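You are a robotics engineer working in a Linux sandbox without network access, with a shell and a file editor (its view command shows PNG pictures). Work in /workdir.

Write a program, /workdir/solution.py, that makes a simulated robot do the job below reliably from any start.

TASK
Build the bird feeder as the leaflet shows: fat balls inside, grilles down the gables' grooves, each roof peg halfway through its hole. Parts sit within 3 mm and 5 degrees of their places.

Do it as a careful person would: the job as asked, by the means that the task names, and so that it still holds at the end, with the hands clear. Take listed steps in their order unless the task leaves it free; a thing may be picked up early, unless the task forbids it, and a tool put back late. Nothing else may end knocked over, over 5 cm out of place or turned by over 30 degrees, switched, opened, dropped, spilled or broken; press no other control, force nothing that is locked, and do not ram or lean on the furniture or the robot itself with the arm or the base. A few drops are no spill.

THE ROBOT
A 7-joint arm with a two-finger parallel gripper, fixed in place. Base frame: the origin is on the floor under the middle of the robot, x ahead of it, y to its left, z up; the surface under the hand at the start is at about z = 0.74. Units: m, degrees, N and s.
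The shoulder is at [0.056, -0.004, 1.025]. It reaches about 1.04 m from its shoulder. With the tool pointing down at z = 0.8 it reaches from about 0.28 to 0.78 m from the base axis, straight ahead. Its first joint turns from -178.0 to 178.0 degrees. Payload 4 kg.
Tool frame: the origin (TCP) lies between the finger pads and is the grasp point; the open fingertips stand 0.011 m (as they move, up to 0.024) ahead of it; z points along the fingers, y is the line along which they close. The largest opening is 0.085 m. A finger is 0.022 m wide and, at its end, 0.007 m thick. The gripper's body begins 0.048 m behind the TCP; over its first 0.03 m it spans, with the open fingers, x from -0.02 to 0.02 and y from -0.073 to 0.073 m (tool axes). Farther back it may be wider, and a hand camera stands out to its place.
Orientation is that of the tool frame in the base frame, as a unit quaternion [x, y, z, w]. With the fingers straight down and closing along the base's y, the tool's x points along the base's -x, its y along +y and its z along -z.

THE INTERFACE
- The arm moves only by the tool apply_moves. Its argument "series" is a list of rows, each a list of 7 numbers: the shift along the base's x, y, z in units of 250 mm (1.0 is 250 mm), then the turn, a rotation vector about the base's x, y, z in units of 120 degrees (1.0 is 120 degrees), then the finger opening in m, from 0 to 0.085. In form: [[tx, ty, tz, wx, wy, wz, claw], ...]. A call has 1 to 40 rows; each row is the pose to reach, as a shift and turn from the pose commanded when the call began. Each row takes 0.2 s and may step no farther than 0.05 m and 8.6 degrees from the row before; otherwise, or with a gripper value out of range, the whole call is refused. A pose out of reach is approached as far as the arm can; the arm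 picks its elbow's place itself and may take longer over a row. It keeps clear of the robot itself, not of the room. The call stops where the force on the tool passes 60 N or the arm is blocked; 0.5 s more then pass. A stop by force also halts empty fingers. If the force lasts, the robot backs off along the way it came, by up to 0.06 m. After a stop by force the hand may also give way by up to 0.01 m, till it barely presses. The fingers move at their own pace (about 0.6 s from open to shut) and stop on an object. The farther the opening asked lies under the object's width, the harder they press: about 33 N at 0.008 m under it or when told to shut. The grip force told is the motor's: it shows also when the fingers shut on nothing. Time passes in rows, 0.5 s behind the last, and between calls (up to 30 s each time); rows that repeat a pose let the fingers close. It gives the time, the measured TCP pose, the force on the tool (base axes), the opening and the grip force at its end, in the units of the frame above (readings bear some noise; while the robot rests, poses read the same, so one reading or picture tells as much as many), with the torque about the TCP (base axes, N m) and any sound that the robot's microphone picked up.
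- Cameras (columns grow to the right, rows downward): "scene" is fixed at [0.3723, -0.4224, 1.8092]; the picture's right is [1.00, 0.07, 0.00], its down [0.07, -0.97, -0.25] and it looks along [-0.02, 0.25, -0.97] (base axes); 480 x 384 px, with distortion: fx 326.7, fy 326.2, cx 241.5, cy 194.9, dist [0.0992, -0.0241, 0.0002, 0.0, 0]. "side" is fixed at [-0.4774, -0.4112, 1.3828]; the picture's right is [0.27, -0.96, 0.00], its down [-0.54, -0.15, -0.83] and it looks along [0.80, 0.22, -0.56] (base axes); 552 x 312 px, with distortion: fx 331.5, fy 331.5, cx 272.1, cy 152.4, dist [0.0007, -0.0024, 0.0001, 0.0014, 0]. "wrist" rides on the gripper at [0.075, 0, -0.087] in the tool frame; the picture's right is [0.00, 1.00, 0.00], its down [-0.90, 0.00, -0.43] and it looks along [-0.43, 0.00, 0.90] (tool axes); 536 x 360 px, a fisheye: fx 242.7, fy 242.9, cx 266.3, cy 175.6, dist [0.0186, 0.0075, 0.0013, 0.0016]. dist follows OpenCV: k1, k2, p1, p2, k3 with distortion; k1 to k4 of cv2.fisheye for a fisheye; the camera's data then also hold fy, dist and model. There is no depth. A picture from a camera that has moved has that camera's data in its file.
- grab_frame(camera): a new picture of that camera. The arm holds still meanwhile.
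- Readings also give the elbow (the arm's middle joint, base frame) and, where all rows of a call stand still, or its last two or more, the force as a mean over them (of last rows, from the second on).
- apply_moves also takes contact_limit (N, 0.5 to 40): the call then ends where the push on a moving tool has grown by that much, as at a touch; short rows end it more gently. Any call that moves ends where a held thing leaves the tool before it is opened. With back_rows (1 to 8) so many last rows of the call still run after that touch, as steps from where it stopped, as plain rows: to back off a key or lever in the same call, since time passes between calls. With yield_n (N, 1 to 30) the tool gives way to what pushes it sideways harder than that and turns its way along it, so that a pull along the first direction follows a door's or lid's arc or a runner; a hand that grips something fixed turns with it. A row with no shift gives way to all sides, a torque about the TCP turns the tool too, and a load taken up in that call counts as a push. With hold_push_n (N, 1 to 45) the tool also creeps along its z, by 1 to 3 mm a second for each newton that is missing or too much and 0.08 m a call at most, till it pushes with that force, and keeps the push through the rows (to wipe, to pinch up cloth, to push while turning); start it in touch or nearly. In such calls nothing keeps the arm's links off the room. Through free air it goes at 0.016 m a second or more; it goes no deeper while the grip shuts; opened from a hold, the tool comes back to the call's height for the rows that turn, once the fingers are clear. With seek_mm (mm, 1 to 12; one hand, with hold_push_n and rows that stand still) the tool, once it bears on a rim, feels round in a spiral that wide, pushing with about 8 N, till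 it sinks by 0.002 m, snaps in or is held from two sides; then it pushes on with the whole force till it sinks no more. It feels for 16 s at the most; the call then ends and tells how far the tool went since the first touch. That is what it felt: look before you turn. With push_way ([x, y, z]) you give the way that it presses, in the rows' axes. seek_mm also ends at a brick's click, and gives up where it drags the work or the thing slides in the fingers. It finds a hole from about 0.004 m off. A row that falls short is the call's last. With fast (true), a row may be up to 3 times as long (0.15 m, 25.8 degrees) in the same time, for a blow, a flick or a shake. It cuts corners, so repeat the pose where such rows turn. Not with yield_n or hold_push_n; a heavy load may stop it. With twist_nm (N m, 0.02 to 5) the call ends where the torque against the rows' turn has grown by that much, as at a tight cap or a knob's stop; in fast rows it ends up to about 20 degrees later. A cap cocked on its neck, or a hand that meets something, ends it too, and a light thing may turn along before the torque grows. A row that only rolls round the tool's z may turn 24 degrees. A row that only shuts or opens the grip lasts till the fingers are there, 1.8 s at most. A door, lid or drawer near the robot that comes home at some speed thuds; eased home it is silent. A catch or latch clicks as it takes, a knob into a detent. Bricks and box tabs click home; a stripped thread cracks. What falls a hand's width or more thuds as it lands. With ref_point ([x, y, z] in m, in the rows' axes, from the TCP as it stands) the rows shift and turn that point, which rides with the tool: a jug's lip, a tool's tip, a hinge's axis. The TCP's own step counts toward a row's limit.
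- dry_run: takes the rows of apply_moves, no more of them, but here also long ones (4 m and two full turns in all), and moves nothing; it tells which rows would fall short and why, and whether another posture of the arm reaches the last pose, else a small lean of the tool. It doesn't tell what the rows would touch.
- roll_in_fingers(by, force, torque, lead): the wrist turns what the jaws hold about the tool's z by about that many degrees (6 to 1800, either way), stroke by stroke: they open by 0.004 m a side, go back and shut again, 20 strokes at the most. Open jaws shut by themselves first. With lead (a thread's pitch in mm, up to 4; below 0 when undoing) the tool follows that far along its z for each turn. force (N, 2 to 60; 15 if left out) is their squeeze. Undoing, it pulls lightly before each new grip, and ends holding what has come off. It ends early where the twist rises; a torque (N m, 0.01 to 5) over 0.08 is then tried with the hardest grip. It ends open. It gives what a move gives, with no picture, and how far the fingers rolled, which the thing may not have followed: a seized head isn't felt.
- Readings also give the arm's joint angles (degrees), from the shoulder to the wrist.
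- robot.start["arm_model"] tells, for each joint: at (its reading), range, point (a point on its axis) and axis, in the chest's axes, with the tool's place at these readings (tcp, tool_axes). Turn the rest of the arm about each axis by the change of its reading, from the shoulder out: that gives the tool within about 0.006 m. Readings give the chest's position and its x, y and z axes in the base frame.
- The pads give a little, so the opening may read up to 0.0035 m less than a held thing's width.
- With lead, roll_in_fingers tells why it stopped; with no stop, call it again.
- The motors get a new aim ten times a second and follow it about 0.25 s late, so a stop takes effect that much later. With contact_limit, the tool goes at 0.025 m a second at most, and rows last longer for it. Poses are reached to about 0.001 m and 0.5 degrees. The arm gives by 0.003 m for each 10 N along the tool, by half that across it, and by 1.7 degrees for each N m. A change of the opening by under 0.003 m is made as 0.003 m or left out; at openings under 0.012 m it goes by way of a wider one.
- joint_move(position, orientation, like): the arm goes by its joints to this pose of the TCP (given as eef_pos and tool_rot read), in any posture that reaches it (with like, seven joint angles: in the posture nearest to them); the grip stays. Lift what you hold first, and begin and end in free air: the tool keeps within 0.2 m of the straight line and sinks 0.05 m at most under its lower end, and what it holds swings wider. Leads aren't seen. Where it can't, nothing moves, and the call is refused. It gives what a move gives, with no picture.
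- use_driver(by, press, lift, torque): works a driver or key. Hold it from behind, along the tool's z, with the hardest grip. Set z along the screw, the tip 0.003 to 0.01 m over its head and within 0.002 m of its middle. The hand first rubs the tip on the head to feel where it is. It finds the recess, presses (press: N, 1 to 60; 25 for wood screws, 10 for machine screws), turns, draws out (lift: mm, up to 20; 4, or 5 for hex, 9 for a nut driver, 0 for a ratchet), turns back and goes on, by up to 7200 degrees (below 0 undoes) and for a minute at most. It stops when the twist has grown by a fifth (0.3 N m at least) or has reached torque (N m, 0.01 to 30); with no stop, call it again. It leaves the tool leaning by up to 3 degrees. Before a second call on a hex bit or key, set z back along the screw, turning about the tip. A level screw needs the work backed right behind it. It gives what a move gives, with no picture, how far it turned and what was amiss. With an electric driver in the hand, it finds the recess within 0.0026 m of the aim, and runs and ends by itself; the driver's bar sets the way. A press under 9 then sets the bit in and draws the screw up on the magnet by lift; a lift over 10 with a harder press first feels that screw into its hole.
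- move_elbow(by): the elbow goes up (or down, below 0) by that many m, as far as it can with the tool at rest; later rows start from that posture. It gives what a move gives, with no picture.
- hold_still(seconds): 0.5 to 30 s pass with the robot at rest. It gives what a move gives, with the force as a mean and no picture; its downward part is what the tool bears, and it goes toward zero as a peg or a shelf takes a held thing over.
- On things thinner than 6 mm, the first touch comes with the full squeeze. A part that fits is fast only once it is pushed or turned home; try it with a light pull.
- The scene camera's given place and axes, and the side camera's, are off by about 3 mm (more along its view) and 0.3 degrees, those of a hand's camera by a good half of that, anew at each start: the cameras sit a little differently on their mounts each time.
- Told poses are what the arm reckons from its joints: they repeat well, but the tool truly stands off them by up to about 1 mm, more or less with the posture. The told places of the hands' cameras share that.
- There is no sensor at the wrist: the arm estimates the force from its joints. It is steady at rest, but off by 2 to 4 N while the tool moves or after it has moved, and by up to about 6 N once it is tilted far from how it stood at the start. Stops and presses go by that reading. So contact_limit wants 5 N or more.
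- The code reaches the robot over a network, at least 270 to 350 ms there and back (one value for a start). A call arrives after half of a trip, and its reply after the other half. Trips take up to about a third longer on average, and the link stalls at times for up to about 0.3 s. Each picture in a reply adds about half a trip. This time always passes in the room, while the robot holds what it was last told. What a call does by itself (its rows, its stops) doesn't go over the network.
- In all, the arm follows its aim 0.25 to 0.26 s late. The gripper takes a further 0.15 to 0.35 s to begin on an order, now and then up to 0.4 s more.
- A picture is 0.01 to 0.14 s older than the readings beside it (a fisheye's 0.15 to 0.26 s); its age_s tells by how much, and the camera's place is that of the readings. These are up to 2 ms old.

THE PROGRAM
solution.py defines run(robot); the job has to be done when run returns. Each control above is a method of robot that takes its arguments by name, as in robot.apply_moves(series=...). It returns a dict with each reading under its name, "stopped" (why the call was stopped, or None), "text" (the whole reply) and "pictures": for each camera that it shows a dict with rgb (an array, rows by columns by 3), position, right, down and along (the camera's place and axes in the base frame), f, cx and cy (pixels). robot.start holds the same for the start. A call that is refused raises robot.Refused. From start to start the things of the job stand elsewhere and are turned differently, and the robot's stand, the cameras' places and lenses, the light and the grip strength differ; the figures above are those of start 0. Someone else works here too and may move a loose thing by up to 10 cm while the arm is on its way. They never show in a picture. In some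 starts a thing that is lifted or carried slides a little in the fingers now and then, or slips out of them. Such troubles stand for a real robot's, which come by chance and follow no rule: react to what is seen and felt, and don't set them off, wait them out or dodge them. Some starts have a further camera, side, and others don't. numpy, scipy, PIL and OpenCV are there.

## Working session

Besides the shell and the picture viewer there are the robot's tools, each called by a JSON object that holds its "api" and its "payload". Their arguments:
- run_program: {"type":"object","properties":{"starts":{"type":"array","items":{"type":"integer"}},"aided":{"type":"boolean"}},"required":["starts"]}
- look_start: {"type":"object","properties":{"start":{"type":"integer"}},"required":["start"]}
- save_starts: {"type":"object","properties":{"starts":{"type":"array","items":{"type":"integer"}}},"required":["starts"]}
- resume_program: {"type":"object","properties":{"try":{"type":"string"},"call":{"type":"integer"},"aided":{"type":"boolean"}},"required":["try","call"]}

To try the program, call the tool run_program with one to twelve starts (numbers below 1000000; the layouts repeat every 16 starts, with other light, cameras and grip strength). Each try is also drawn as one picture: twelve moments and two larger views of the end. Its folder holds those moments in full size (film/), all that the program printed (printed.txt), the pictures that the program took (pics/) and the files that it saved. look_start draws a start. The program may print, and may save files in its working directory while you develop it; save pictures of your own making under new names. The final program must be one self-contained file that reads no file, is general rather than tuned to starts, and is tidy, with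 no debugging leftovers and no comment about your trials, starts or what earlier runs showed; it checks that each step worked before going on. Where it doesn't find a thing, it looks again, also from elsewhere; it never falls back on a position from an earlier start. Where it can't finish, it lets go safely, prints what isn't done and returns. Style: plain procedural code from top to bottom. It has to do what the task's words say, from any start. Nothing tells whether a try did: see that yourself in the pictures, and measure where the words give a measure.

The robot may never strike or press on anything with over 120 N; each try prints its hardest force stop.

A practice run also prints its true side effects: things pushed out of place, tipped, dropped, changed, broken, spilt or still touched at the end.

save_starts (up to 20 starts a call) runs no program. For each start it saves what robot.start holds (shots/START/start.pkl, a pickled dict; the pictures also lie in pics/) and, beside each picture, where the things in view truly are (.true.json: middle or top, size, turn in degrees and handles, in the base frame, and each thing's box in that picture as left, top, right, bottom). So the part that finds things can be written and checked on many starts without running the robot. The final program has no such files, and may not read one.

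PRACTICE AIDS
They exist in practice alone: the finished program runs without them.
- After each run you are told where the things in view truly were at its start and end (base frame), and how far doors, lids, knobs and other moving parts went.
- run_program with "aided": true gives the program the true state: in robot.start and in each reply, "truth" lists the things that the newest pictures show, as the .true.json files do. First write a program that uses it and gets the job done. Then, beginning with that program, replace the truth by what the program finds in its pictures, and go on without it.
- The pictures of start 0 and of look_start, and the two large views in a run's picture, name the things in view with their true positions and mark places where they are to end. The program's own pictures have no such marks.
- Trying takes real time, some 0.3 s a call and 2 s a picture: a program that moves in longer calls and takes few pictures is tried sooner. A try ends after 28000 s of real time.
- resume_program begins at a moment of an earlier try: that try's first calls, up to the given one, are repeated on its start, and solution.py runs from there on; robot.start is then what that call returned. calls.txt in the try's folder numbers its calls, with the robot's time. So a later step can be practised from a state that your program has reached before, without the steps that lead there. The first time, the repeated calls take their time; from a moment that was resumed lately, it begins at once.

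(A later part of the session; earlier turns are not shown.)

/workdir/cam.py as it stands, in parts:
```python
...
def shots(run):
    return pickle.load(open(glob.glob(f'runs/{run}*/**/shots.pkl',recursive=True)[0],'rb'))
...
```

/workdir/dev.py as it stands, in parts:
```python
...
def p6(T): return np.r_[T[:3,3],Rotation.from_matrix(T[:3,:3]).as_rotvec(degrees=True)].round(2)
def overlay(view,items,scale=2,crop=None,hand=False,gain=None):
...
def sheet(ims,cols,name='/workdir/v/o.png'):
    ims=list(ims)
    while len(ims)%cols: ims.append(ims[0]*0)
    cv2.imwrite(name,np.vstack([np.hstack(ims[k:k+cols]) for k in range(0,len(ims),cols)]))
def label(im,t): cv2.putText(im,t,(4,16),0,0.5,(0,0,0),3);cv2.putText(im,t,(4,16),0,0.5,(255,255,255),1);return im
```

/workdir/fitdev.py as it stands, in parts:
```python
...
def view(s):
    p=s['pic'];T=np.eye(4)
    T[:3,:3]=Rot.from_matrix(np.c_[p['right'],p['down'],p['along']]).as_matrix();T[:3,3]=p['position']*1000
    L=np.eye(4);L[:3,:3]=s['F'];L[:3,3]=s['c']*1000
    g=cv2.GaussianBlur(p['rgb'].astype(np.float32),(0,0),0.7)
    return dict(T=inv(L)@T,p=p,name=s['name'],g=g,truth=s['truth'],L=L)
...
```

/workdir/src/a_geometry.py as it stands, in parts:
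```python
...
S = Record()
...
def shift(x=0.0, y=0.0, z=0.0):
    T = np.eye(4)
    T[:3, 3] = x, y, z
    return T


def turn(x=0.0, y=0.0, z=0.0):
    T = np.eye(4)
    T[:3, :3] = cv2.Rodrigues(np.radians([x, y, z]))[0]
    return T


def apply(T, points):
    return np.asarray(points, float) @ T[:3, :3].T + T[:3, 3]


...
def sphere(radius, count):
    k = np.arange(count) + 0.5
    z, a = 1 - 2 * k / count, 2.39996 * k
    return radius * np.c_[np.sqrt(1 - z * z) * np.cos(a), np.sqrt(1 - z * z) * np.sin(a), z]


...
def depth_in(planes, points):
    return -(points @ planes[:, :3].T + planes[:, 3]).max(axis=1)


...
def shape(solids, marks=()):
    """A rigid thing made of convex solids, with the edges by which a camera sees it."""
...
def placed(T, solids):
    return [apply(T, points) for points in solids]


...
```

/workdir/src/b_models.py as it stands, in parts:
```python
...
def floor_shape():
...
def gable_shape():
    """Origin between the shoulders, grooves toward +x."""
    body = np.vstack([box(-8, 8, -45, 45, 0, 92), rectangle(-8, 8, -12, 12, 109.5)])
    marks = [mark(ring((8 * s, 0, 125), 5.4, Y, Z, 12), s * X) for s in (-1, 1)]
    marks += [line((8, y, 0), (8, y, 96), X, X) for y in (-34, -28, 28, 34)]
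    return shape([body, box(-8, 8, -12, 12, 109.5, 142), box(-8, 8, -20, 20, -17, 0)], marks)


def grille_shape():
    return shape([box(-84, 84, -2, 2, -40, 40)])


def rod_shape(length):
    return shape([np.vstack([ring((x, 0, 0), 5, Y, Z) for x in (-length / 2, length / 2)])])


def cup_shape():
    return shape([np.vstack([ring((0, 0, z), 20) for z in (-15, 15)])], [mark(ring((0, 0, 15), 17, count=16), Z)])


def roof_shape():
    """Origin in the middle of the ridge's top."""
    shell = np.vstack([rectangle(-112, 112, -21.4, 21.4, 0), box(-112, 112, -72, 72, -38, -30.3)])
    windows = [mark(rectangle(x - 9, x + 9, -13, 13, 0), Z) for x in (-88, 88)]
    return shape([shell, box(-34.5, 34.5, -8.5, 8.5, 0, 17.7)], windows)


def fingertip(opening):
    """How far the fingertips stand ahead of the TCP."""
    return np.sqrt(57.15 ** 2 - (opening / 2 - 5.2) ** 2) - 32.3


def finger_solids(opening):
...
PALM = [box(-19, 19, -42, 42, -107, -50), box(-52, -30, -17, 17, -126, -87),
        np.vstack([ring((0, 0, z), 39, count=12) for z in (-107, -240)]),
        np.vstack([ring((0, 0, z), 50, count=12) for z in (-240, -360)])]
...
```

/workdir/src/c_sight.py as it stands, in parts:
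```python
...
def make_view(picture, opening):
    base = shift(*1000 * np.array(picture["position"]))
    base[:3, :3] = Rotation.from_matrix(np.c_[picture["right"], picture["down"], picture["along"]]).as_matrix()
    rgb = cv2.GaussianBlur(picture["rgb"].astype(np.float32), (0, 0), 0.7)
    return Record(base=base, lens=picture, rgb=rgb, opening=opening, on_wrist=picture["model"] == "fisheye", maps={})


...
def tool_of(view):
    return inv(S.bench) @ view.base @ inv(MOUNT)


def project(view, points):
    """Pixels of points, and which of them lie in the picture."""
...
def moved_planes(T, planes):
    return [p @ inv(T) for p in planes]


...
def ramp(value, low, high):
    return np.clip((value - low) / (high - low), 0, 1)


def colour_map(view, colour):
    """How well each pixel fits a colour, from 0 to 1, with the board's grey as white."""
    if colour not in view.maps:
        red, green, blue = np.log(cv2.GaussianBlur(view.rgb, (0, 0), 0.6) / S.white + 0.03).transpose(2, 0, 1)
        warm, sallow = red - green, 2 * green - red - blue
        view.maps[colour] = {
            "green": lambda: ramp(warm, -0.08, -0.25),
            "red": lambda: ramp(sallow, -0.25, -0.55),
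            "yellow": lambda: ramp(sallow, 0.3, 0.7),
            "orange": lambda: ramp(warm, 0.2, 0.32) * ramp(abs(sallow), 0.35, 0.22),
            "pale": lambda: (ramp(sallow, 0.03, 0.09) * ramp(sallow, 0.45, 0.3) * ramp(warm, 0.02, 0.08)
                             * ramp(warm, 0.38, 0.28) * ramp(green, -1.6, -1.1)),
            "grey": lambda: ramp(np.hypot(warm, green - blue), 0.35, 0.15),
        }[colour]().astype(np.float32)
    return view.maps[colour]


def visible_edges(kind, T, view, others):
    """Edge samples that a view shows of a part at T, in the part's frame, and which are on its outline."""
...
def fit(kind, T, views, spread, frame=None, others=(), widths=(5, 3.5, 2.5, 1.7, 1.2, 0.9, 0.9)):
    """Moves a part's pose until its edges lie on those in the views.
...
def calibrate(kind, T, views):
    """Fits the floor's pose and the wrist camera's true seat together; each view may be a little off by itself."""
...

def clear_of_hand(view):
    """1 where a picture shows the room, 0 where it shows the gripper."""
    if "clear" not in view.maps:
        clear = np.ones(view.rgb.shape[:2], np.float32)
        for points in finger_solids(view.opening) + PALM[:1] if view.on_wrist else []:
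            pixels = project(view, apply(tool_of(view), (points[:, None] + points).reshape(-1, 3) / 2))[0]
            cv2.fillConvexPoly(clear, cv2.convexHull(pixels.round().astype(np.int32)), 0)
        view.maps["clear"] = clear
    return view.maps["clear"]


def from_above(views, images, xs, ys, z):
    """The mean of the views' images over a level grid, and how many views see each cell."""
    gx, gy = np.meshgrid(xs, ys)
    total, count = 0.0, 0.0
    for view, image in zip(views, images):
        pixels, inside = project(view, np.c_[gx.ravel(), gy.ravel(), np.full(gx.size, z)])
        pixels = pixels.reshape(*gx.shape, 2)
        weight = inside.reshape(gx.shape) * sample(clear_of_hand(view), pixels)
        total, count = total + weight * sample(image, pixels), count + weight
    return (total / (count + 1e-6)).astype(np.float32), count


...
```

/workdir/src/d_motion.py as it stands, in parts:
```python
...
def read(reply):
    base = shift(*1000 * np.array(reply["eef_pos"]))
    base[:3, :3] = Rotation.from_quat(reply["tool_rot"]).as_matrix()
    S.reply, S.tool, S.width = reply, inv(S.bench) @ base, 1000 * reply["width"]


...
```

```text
truly, at the start (base frame, m): green gable middle [0.721, -0.12, 0.832], turned -135.0 degrees; wire grille middle [0.636, -0.072, 0.792], turned -135.0 degrees; short roof peg middle [0.312, -0.246, 0.767], turned -135.0 degrees; long perch middle [0.428, -0.131, 0.767], turned -135.0 degrees; sunflower seed cup middle [0.563, 0.105, 0.767], turned 131.0 degrees; green gable middle [0.672, -0.17, 0.832], turned 45.0 degrees; wire grille middle [0.597, -0.033, 0.792], turned -135.0 degrees; short roof peg middle [0.281, -0.214, 0.767], turned -135.0 degrees; long perch middle [0.396, -0.099, 0.767], turned -135.0 degrees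; peanut cup middle [0.735, -0.049, 0.767], turned 14.0 degrees; fat ball middle [0.275, -0.328, 0.776], turned -145.0 degrees; fat ball middle [0.166, -0.336, 0.781], turned -135.0 degrees; fat ball middle [0.053, -0.392, 0.776], turned 104.0 degrees; red feeder roof middle [0.265, -0.477, 0.78], turned -45.0 degrees; feeder floor middle [0.467, -0.29, 0.776], turned -135.0 degrees; joinery board middle [0.428, -0.251, 0.759], turned -135.0 degrees
truly, at the end (base frame, m): green gable middle [0.721, -0.12, 0.832], turned -135.0 degrees; wire grille middle [0.636, -0.072, 0.792], turned -135.0 degrees; short roof peg middle [0.312, -0.246, 0.767], turned -135.0 degrees; long perch middle [0.428, -0.131, 0.767], turned -135.0 degrees; sunflower seed cup middle [0.563, 0.105, 0.767], turned 131.0 degrees; green gable middle [0.672, -0.17, 0.832], turned 45.0 degrees; wire grille middle [0.597, -0.033, 0.792], turned -135.0 degrees; short roof peg middle [0.281, -0.214, 0.767], turned -135.0 degrees; long perch middle [0.396, -0.099, 0.767], turned -135.0 degrees; peanut cup middle [0.735, -0.049, 0.767], turned 14.0 degrees; fat ball middle [0.275, -0.328, 0.776], turned -145.0 degrees; fat ball middle [0.166, -0.336, 0.781], turned -135.0 degrees; fat ball middle [0.053, -0.392, 0.776], turned 104.0 degrees; red feeder roof middle [0.265, -0.477, 0.78], turned -45.0 degrees; feeder floor middle [0.467, -0.29, 0.776], turned -135.0 degrees; joinery board middle [0.428, -0.251, 0.759], turned -135.0 degrees
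bench [ 470. -290.  776.   -0.   -0. -135.]
None
[-32.  12.   0.  97.  -0.  71. -13.] [-30.8, 12.0, 1.8, 96.7, -0.3, 71.5, -12.2]
[ 2.32 -1.2  -2.3   0.01 -0.01 -0.02] 0.8069406103752853 [114.7  106.27  98.12]
(-60, -90, -10) [-95. -90. 190.] [180.  -0.   0.] err [ 0.3   0.3  -0.2  -0.26 -0.02 -0.05] [ -21.   22.    0.   94.   -0.   64. -114.] [ -10.   22.   16.   94.   -7.   64. -107.] 3.4
(-280, -60, -10) [-279.74  -60.    193.04] [180.  10.  -0.] err [-1.08  0.21 -0.44 -0.04 -0.18 -0.13] [ -10.   34.    0.   75.   -9.   66. -122.] [  -4.   34.   10.   75.  -15.   67. -118.] 4.2
(-270, -130, -10) [-270.   -215.57  174.13] [270. -15.  -0.] err [ 0.27 -0.2  -0.13  0.24 -0.17  0.15] [ 16.  20.   0. 104.  17.  51. -71.] [ 12.  20.  -5. 104.  19.  51. -73.] 4.4
(-250, -20, -10) [-210.45  -88.5   177.  ] [300. -13.  -0.] err [ 0.28  0.8  -0.   -0.09 -0.11  0.09] [-8. 22.  0. 98.  2. 47. -8.] [-31.  26. -32.  97.  22.  49. -25.] 4.5
(0, -170, -10) [  -0. -205.  160.] [270.  -0.   0.] err [-0.25  0.15  0.5   0.02  0.26  0.1 ] [-29.   8.   0. 121.  -0.  51. -16.] [-50.   9. -24. 120.   4.  52. -20.] 3.1
(300, -150, -10) [ 300. -185.  180.] [270.  -0.   0.] err [-1.01  0.21  0.   -0.11 -0.04  0.25] [-80.  15.   0. 107.   0.  58.  35.] [-86.  16.  -7. 106.   2.  58.  33.] 4.0
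(330, -60, -10) [365. -60. 180.] [360.  -0.   0.] err [ 0.33  0.19  0.3  -0.26 -0.02  0.05] [-78.  32.   0.  79.   0.  69. 123.] [-93.  35. -26.  78.  16.  70. 111.] 4.8
(60, 0, 0) [ 95.  -0. 100.] [360.  -0.   0.] err [-0.16  0.11 -0.4  -0.26 -0.02  0.05] [-46.  35.   0.  91.   0.  54.  91.] [-62.  38. -26.  90.  19.  56.  76.] 2.4
(-40, 0, 0) [-32.07  -0.   105.65] [360.  15.   0.] err [-0.01  0.41  0.55 -0.24 -0.06 -0.2 ] [-23.  39.   0.  83.  16.  64.  61.] [-34.  41. -18.  82.  27.  68.  52.] 2.3
(0, 0, 0) [ -0.   -54.35  79.82] [270. -13.   0.] err [ 0.18 -0.24  0.88 -0.05  0.25  0.18] [-32.  26.   0. 116.   6.  26. -18.] [-32.  26.   2. 116.   4.  26. -15.] 2.9
(-70, 0, 0) [-112.71    0.     86.61] [180.  -5.  -0.] err [ 0.09 -0.54 -0.51 -0.05  0.06 -0.16] [ -21.   41.    0.   82.    5.   59. -117.] [  -5.   43.   28.   82.  -16.   61. -100.] 3.2
(50, 0, 0) [ 74.69  -0.   112.76] [180.  30.  -0.] err [-0.14  0.03  0.44  0.01 -0.01  0.08] [-62.  39.   0.  89. -32.  65. -56.] [-54.  40.  13.  89. -40.  69. -50.] 1.8
floor [ 0.64 -0.31 -1.56  0.15 -0.09 -0.04] mount [ 0.64 -0.71 -1.08 -0.21  0.05  0.07]

start 113: the program ran to its end; ended at 54 s after 28 calls; force stops 0; side effects: none; picture: runs/008_start113/film.png
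truly, at the start (base frame, m): green gable middle [0.651, -0.12, 0.832], turned -135.0 degrees; wire grille middle [0.565, -0.072, 0.792], turned -135.0 degrees; short roof peg middle [0.242, -0.246, 0.767], turned -135.0 degrees; long perch middle [0.357, -0.131, 0.767], turned -135.0 degrees; sunflower seed cup middle [0.52, 0.087, 0.767], turned 69.0 degrees; green gable middle [0.601, -0.17, 0.832], turned 45.0 degrees; wire grille middle [0.526, -0.033, 0.792], turned -135.0 degrees; short roof peg middle [0.21, -0.214, 0.767], turned -135.0 degrees; long perch middle [0.325, -0.099, 0.767], turned -135.0 degrees; peanut cup middle [0.455, 0.049, 0.767], turned 136.0 degrees; fat ball middle [0.152, -0.279, 0.781], turned -135.0 degrees; fat ball middle [0.095, -0.336, 0.781], turned -135.0 degrees; fat ball middle [0.0, -0.41, 0.776], turned -168.0 degrees; red feeder roof middle [0.194, -0.477, 0.78], turned -45.0 degrees; joinery board middle [0.357, -0.251, 0.759], turned -135.0 degrees; feeder floor middle [0.396, -0.29, 0.776], turned -135.0 degrees
truly, at the end (base frame, m): green gable middle [0.651, -0.12, 0.832], turned -135.0 degrees; wire grille middle [0.565, -0.072, 0.792], turned -135.0 degrees; short roof peg middle [0.242, -0.246, 0.767], turned -135.0 degrees; long perch middle [0.357, -0.131, 0.767], turned -135.0 degrees; sunflower seed cup middle [0.52, 0.087, 0.767], turned 69.0 degrees; green gable middle [0.601, -0.17, 0.832], turned 45.0 degrees; wire grille middle [0.526, -0.033, 0.792], turned -135.0 degrees; short roof peg middle [0.21, -0.214, 0.767], turned -135.0 degrees; long perch middle [0.325, -0.099, 0.767], turned -135.0 degrees; peanut cup middle [0.455, 0.049, 0.767], turned 136.0 degrees; fat ball middle [0.152,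 -0.279, 0.781], turned -135.0 degrees; fat ball middle [0.095, -0.336, 0.781], turned -135.0 degrees; fat ball middle [0.0, -0.41, 0.776], turned -168.0 degrees; red feeder roof middle [0.194, -0.477, 0.78], turned -45.0 degrees; feeder floor middle [0.396, -0.29, 0.776], turned -135.0 degrees; joinery board middle [0.357, -0.251, 0.759], turned -135.0 degrees
bench [ 390. -290.  776.   -0.   -0. -135.]
None
[-40.   3.   0. 107.  -0.  70.  -5.] [-41.8, 3.4, -1.8, 106.9, 0.3, 69.7, -5.1]
[-5.01  5.24  0.52  0.01 -0.01 -0.04] 0.8314297109887051 [123.11 114.71 102.7 ]
(-60, -90, -10) [-95. -90. 190.] [180.  -0.   0.] err [ 0.3  -0.52 -0.6   0.02 -0.26  0.07] [ -25.   14.    0.  106.   -0.   60. -110.] [ -22.   14.    4.  106.   -1.   60. -109.] 3.7
(-280, -60, -10) [-279.74  -60.    193.04] [180.  10.  -0.] err [-0.52 -0.68 -0.34 -0.04 -0.18 -0.11] [ -11.   25.    0.   90.  -10.   60. -120.] [ -11.   25.   -0.   90.   -9.   60. -120.] 4.4
(-270, -130, -10) [-270.   -215.57  174.13] [270. -15.  -0.] err [-0.25 -0.38 -0.33 -0.02 -0.18  0.32] [ 19.  12.   0. 115.  18.  48. -76.] [  6.  13. -15. 114.  23.  49. -80.] 3.8
(-250, -20, -10) [-210.45  -88.5   177.  ] [300. -13.  -0.] err [ 0.   -0.48  0.3  -0.17 -0.21  0.35] [-10.  14.   0. 110.   2.  42.  -7.] [-45.  20. -45. 109.  24.  46. -27.] 3.4
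(0, -170, -10) [  -0. -205.  160.] [270.  -0.   0.] err [0.14 0.01 0.3  0.06 0.15 0.02] [-37.  -0.   0. 130.   0.  50.  -8.] [-71.   1. -33. 129.   0.  50.  -8.] 3.1
(300, -150, -10) [ 300. -185.  180.] [270.  -0.   0.] err [ 0.65 -0.25 -0.3  -0.04  0.11  0.12] [-91.  14.   0. 108.   0.  58.  46.] [-100.   15.  -11.  107.    3.   58.   43.] 3.0
(330, -60, -10) [365. -60. 180.] [360.  -0.   0.] err [-0.1  -0.04 -0.1  -0.11  0.04  0.22] [-86.  31.   0.  82.  -0.  67. 131.] [-105.   35.  -32.   81.   19.   70.  116.] 2.8
(60, 0, 0) [ 95.  -0. 100.] [360.  -0.   0.] err [ 0.52  0.07 -0.6  -0.09 -0.21 -0.03] [-53.  30.   0. 101.  -0.  49.  98.] [-73.  34. -30. 100.  20.  52.  79.] 2.3
(-40, 0, 0) [-32.07  -0.   105.65] [360.  15.   0.] err [ 0.67  0.04  0.05  0.19 -0.24 -0.23] [-27.  32.   0.  97.  17.  56.  62.] [-42.  35. -23.  97.  31.  61.  49.] 2.2
(0, 0, 0) [ -0.   -54.35  79.82] [270. -13.   0.] err [-0.47 -0.1   0.58  0.2   0.27 -0.16] [-39.  21.   0. 126.   4.  21.  -9.] [-41.  20.  -2. 126.   6.  21. -11.] 2.7
(-70, 0, 0) [-112.71    0.     86.61] [180.  -5.   0.] err [-0.01 -0.44 -0.41 -0.04 -0.19  0.01] [ -24.   34.    0.   96.    6.   52. -115.] [ -7.  36.  26.  97. -12.  52. -99.] 3.0
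(50, 0, 0) [ 74.69  -0.   112.76] [180.  30.   0.] err [ 0.25 -0.16  0.64  0.37  0.12  0.27] [-69.  36.   0.  95. -30.  65. -49.] [-61.  36.  12.  96. -37.  69. -43.] 2.2
floor [ 1.15 -1.51 -0.18  0.1  -0.1  -0.04] mount [0.8  1.42 1.54 0.05 0.03 0.09]
```

```bash
cd /workdir && sed -i 's/\*\* 2) - 32.3/** 2) - 32.7/' src/b_models.py && cat >> dev.py <<'E'
def load(run):
    d=sorted(glob.glob(f'/workdir/runs/{run}'))[-1];out=[]
    with open(d+'/log.pkl','rb') as f:
        while True:
            try: e=pickle.load(f)
            except EOFError: break
            if 'pic' in e:
                p=dict(e['pic']);p['rgb']=cv2.imdecode(p['rgb'],1);e['view']=make_view(p,e['opening'])
            out.append(e)
    return out
def use(e):
    S.bench,S.mount_error,S.white=e['bench'],e['mount_error'],e['white']
def local_truth(T):
    out=[]
    for t in T or []:
        P=inv(S.bench)@shift(*np.array(t['centre'])*1000)@turn(z=t['yaw']);out.append((t['name'],P,t.get('tilt',0)))
    return out
E
python - <<'E'
exec(open('/workdir/dev.py').read())
L=load('008_start111');use(L[-1])
sheet([label(overlay(e['view'],[],1),str(i)) for i,e in enumerate(L[:9])],3)
E
```

```text
(no output)
```

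View /workdir/v/o.png

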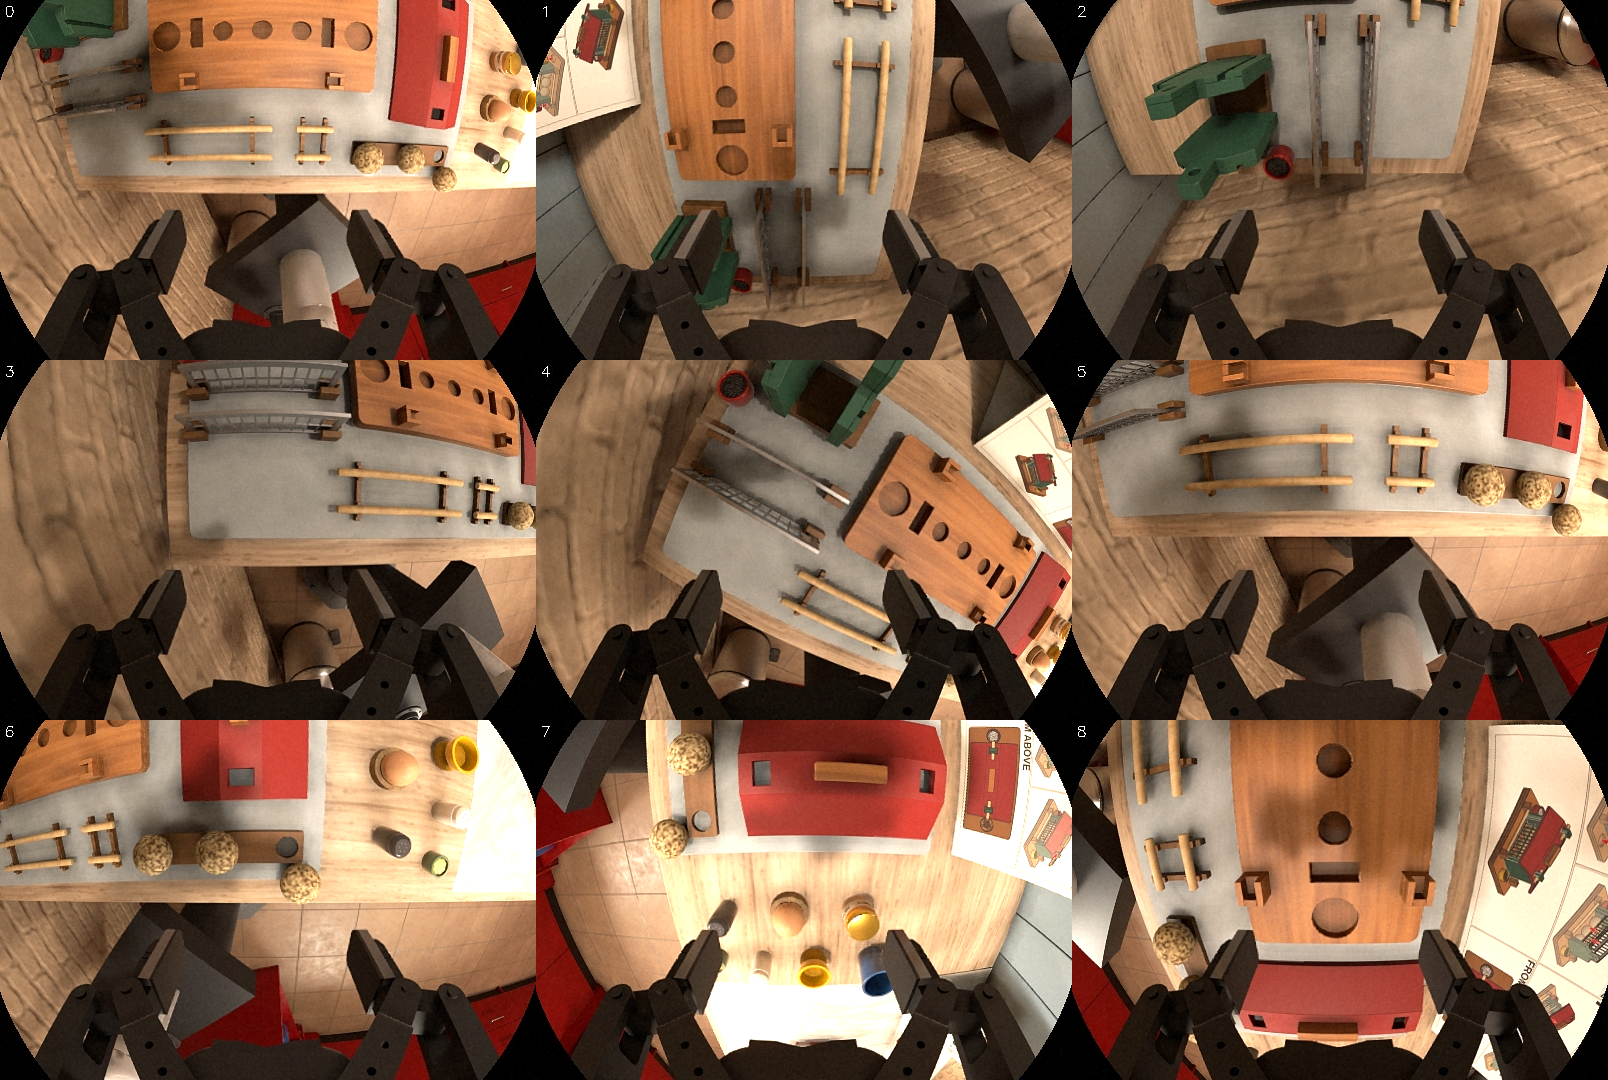

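```bash
cd /workdir && python - <<'E'
s=open('src/c_sight.py').read()
s=s.replace('''            "grey": lambda: ramp(np.hypot(warm, green - blue), 0.35, 0.15),
''','''            "grey": lambda: ramp(np.hypot(warm, green - blue), 0.35, 0.15),
            "mesh": lambda: cv2.GaussianBlur(ramp(abs(green - cv2.GaussianBlur(green, (0, 0), 2.5)), 0.01, 0.06)
                                             * cv2.erode(colour_map(view, "grey"), np.ones((5, 5))), (0, 0), 1.5),
''')
a=s.index('def clear_of_hand');b=s.index('def from_above')
s=s[:a]+'''def without(view, image, solids):
    """A copy of an image with the solids' pixels set to 0."""
    image = image.copy()
    for points in solids:
        pixels, inside = project(view, (points[:, None] + points[::1 + len(points) // 16]).reshape(-1, 3) / 2)
        if inside.any():
            cv2.fillConvexPoly(image, cv2.convexHull(pixels.round().astype(np.int32)), 0)
    return image


def clear_of_hand(view):
    """1 where a picture shows the room, 0 where it shows the gripper."""
    if "clear" not in view.maps:
        hand = placed(tool_of(view), finger_solids(view.opening) + PALM[:1]) if view.on_wrist else []
        view.maps["clear"] = without(view, np.ones(view.rgb.shape[:2], np.float32), hand)
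    return view.maps["clear"]


'''+s[b:]
s+='''
def probes(kind, R):
    """Points inside a part that is turned by R, and points just beside its upper half, with their weights."""
    corners = apply(R, kind.shape.points)
    low, high = corners.min(axis=0), corners.max(axis=0)
    points = np.random.default_rng(0).uniform(low - (14, 14, 0), high + (14, 14, 0), (20000, 3))
    depth = np.max([depth_in(planes, points) for planes in moved_planes(R, kind.shape.planes)], axis=0)
    inside = points[depth > 1][:50]
    beside = points[(depth < -5) & (depth > -12) & (points[:, 2] > (low[2] + high[2]) / 2)][:50]
    return np.vstack([inside, beside]), np.r_[np.full(len(inside), 1 / len(inside)), np.full(len(beside), -0.8 / len(beside))]


def likely_places(kind, views, known):
    """Resting poses at which the views show the part's colour inside it and not around it, the best first."""
    cell, pad = 4, 32
    xs, ys = np.arange(-440.0, 560, cell), np.arange(-290.0, 150, cell)
    colour = "mesh" if kind.colour == "grey" else kind.colour
    images = [without(view, colour_map(view, colour), known) for view in views]
    layers, poses = {}, []
    best, choice = np.zeros((len(ys), len(xs)), np.float32), np.zeros((len(ys), len(xs)), int)
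    for rest in kind.rests:
        points, weights = probes(kind, rest)
        lowest, reach = apply(rest, kind.shape.points)[:, 2].min(), norm(points[:, :2], axis=1).max()
        for yaw, level in product(np.arange(0, kind.period(rest), max(3, 360 / reach)), kind.levels):
            poses.append(shift(z=level - lowest) @ turn(z=yaw) @ rest)
            score = np.zeros_like(best)
            cells = np.round(apply(poses[-1] @ inv(rest), points) / cell).astype(int)
            for (i, j, k), weight in zip(cells, weights.astype(np.float32)):
                if k not in layers:
                    mean, count = from_above(views, images, xs, ys, k * cell)
                    layers[k] = np.pad(mean * count / (count + 0.5), pad + 2)
                score += weight * layers[k][pad + 2 + j:, pad + 2 + i:][:len(ys), :len(xs)]
            choice[score > best] = len(poses) - 1
            best = np.maximum(best, score)
    places = []
    while len(places) < 7 and best.max() > 0.08:
        row, column = np.unravel_index(best.argmax(), best.shape)
        places.append((best.max(), shift(xs[column], ys[row]) @ poses[choice[row, column]]))
        cv2.circle(best, (int(column), int(row)), 6, 0, -1)
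    return places

'''
open('src/c_sight.py','w').write(s)
E
cat > t_search.py <<'E'
exec(open('dev.py').read())
I=np.eye(4)
def K(name,s,c,rests,period,levels): return Record(name=name,shape=s,hulls=s.solids,colour=c,rests=rests,period=period,levels=levels)
kinds=[K('red feeder roof',roof_shape(),'red',[I],lambda r:180,(-24,)),K('green gable',gable_shape(),'green',[I],lambda r:360,(-24,)),
K('fat ball',shape([sphere(24.7,150)]),'pale',[I],lambda r:1,(-36,-24,-18,0)),K('long perch',rod_shape(200),'pale',[I],lambda r:180,(-36,-24,-14,0)),K('short roof peg',rod_shape(56),'pale',[I],lambda r:180,(-36,-24,-14,0)),
K('wire grille',grille_shape(),'grey',[I],lambda r:180,(-24,)),K('sunflower seed cup',cup_shape(),'red',[I],lambda r:1,(-36,-24,0)),K('peanut cup',cup_shape(),'yellow',[I],lambda r:1,(-36,-24,0))]
floor=K('floor',floor_shape(),'orange',[],0,0)
for run in sys.argv[1:]:
    L=load('008_start'+run)[:13];use(L[-1]);V=[e['view'] for e in L];F=calibrate(floor,I,V)
    TT={}
    for e in L:
        for n,P,t in local_truth(e['truth']): TT[(n,*P[:3,3].round())]=(n,P,t)
    print('==',run)
    for k in kinds:
        known=[];tr=[P for n,P,t in TT.values() if n==k.name]
        for k2 in kinds[:kinds.index(k)]:
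            if k2.colour==k.colour:
                for n,P,t in TT.values():
                    if n==k2.name: known+=placed(P@shift(z=10 if 'roof' in n and 'peg' not in n else 0),k2.hulls)
        t=time.time();pl=likely_places(k,V[:8],known);o=[]
        for sc,P in pl[:len(tr)+2]:
            Q,s=fit(k,P,V[:8],(8,8,6,3,3,5),widths=(7,5,3.5,2.5,1.7,1.2,.9))
            d=min(tr,key=lambda T:norm(T[:2,3]-P[:2,3])) if tr else I
            o.append(f"{sc:.2f}/{s:.2f} "+(f"*{norm((P-d)[:2,3]):.0f}>{(Q-d)[:3,3].round(1)}" if norm((P-d)[:2,3])<20 else str(P[:2,3].astype(int))))
        print(k.name[-9:].ljust(9),f'{time.time()-t:.1f}',' | '.join(o).replace('  ',' ').replace('  ',' '))
E
python t_search.py 0 101 118 | cut -c1-230
```

```text
== 0
eder roof 0.4 0.47/0.18 [304 -2] | 0.41/0.10 [300 22] | 0.38/0.12 [304 -30]
een gable 0.7 0.58/0.24 *19>[ -3.1 13.8 -58. ] | 0.57/0.44 *6>[ -1.6 0.1 -65.1] | 0.49/0.18 [-240 106] | 0.47/0.11 [-344 118]
fat ball  0.6 0.73/0.66 *1>[-0.3 -0.6 3.3] | 0.73/0.64 *2>[-1.1 -1.1 4.3] | 0.69/0.75 *4>[-0.2 -1. 2.3] | 0.44/0.61 [ 388 -218] | 0.42/0.65 [ 340 -198]
ong perch 0.5 0.81/0.58 *4>[ 0.5 -2.1 -0.3] | 0.81/0.59 *2>[ 0.8 -2. -0.5] | 0.74/0.50 [ -36 -186] | 0.73/0.50 [ -28 -138]
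 roof peg 0.4 0.83/0.56 *2>[ 1.2 -1.7 1.4] | 0.79/0.59 *5>[ 1. -1.9 0.3] | 0.52/0.36 [ 100 -142] | 0.50/0.27 [ 52 -182]
re grille 0.5 0.25/0.44 *15>[24.6 -0.5 -8.1] | 0.24/0.41 *19>[19.3 0.9 -4.3] | 0.22/0.42 *10>[-10.2 -2.3 -5.4] | 0.22/0.39 *9>[-5.1 1.5 -6.6]
 seed cup 0.3 0.38/0.15 [212 138] | 0.30/0.42 *13>[-4. 2.3 -6.4] | 0.25/0.15 [-400 42]
eanut cup 0.3 0.65/0.54 [528 -46] | 0.43/0.10 [-308 42] | 0.40/0.25 [476 30]
== 101
eder roof 0.4 0.48/0.24 [300 -2] | 0.40/0.15 [308 22] | 0.39/0.16 [288 58]
een gable 0.7 0.58/0.43 *12>[ -0.5 -2.1 -56.9] | 0.51/0.24 [-240 94] | 0.47/0.17 [-320 98] | 0.46/0.09 [-348 114]
fat ball  0.5 0.73/0.79 *3>[-0. 0.7 1.4] | 0.69/0.81 *4>[ 0.2 0.2 -0.4] | 0.63/0.51 *4>[-0.2 0.2 1.4] | 0.43/0.79 [ 380 -226] | 0.41/0.57 [ 184 -186]
ong perch 0.5 0.83/0.70 *2>[ 0.3 -0.7 -1.9] | 0.80/0.71 *2>[ 0.7 -0.4 -2.1] | 0.74/0.58 [ -36 -186] | 0.72/0.59 [ 4 -186]
 roof peg 0.4 0.80/0.66 *4>[ 1.8 -0.2 -2.7] | 0.79/0.62 *1>[ 1. -0.7 -1.9] | 0.52/0.43 [ 100 -190] | 0.48/0.31 [ 56 -138]
re grille 0.6 0.27/0.55 *4>[ 5.4 -3. -7.7] | 0.26/0.53 *12>[16.6 1.2 -6. ] | 0.24/0.47 [-300 -94] | 0.24/0.47 [-248 -90]
 seed cup 0.4 0.73/0.45 *3>[-1.3 -0.2 -6.2] | 0.50/0.43 [-356 -162] | 0.49/0.66 [-404 -178]
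eanut cup 0.4 0.69/0.47 *2>[ 0.4 -0.6 -1.1] | 0.64/0.61 [528 -42] | 0.46/0.38 [476 34]
== 118
eder roof 0.4 0.48/0.21 [300 -2] | 0.41/0.12 [304 22] | 0.38/0.19 [324 -14]
een gable 0.7 0.59/0.44 *17>[ -0.6 -1.9 -55.1] | 0.53/0.63 *7>[ -0.9 0.9 -62.5] | 0.52/0.24 [-240 98] | 0.47/0.13 [-320 98]
fat ball  0.5 0.69/0.79 *2>[-1.1 0.5 1.1] | 0.69/0.62 *2>[-0.7 -0.2 0.3] | 0.65/0.71 *2>[-0.3 0.3 -0. ] | 0.56/0.79 [ 424 -222] | 0.41/0.27 [ 220 -174]
ong perch 0.5 0.85/0.63 *0>[-0.6 -0.6 -0.5] | 0.83/0.65 *4>[-0.3 -1.1 -0.2] | 0.77/0.53 [ -36 -142] | 0.76/0.52 [ -28 -186]
 roof peg 0.4 0.82/0.60 *1>[ 0.7 -0.7 -2.8] | 0.81/0.62 *3>[ 0.2 -0.9 -1.9] | 0.55/0.30 [432 -70] | 0.50/0.35 [-212 46]
re grille 0.5 0.31/0.52 *17>[18.9 1.2 -0.4] | 0.28/0.53 *15>[-10. 1.5 -0.2] | 0.27/0.44 *13>[18.5 -1.7 -9.3] | 0.25/0.47 *19>[-20.7 -1.5 -8. ]
 seed cup 0.4 0.55/0.55 *6>[-2.3 1.2 -1.4] | 0.49/0.59 *18>[-3.2 1.3 -2.6] | 0.45/0.20 [220 130]
eanut cup 0.3 0.66/0.53 [536 -42] | 0.55/0.42 [444 18] | 0.51/0.42 [468 26]
```

```bash
cd /workdir && cat > t_zoom.py <<'E'
exec(open('dev.py').read())
from cam import shots
I=np.eye(4)
def K(s,c): return Record(shape=s,hulls=s.solids,colour=c)
floor=K(floor_shape(),'orange')
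sh=shots('003');B=np.eye(4);B[:3,:3]=sh[0]['F'];B[:3,3]=sh[0]['c']*1000+[0,0,776]
S.bench=B;S.mount_error=np.eye(4);S.white=np.array([130,122,115.])
V={s['name']:make_view(s['pic'],85) for s in sh}
F=calibrate(floor,I,[V[n] for n in ('over','floor','floor2','floor3','floor4','gable','grille')]);print(p6(F),p6(S.mount_error))
ims=[]
def show(k,T,names,spread=(5,5,5,10,10,1),sc=5):
    Q,s=fit(k,T,[V[n] for n in names],spread);print(p6(Q),round(s,2))
    for n in names[:2]:
        ims.append(overlay(V[n],[(k,Q)],sc,(400,400)))
        uv=project(V[n],apply(Q,visible_edges(k,Q,V[n],[])[0][:,:3]))[0];c=(uv.min(0)+uv.max(0))/2*sc
        im=cv2.resize(np.clip(V[n].lens['rgb'][...,::-1]*1.3,0,255).astype(np.uint8),None,fx=sc,fy=sc,interpolation=cv2.INTER_CUBIC)
        ims.append(cv2.getRectSubPix(im,(400,400),tuple(map(float,c.round()))))
show(K(cup_shape(),'yellow'),shift(-124,-238,-14)@turn(x=25),['perch','gable','peg','over'])
show(K(cup_shape(),'red'),shift(-292,-135,-9),['grille','perch','floor','over'])
show(K(shape([sphere(24.7,150)]),'pale'),shift(165,-180,5),['peg','roof','perch'],(5,5,5,.01,.01,.01),4)
sheet(ims,4)
E
python t_zoom.py
```

```text
[ 0.43  0.32  1.89  0.02 -0.05 -0.  ] [-0.09  2.42  2.89 -0.29 -0.02  0.1 ]
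[-124.2  -237.24  -11.98   33.27   -5.6     1.29] 0.52
[-292.81 -134.99   -7.22   -0.11   -3.35    0.02] 0.61
[ 165.35 -179.32    7.57   -0.      0.     -0.  ] 0.69
```

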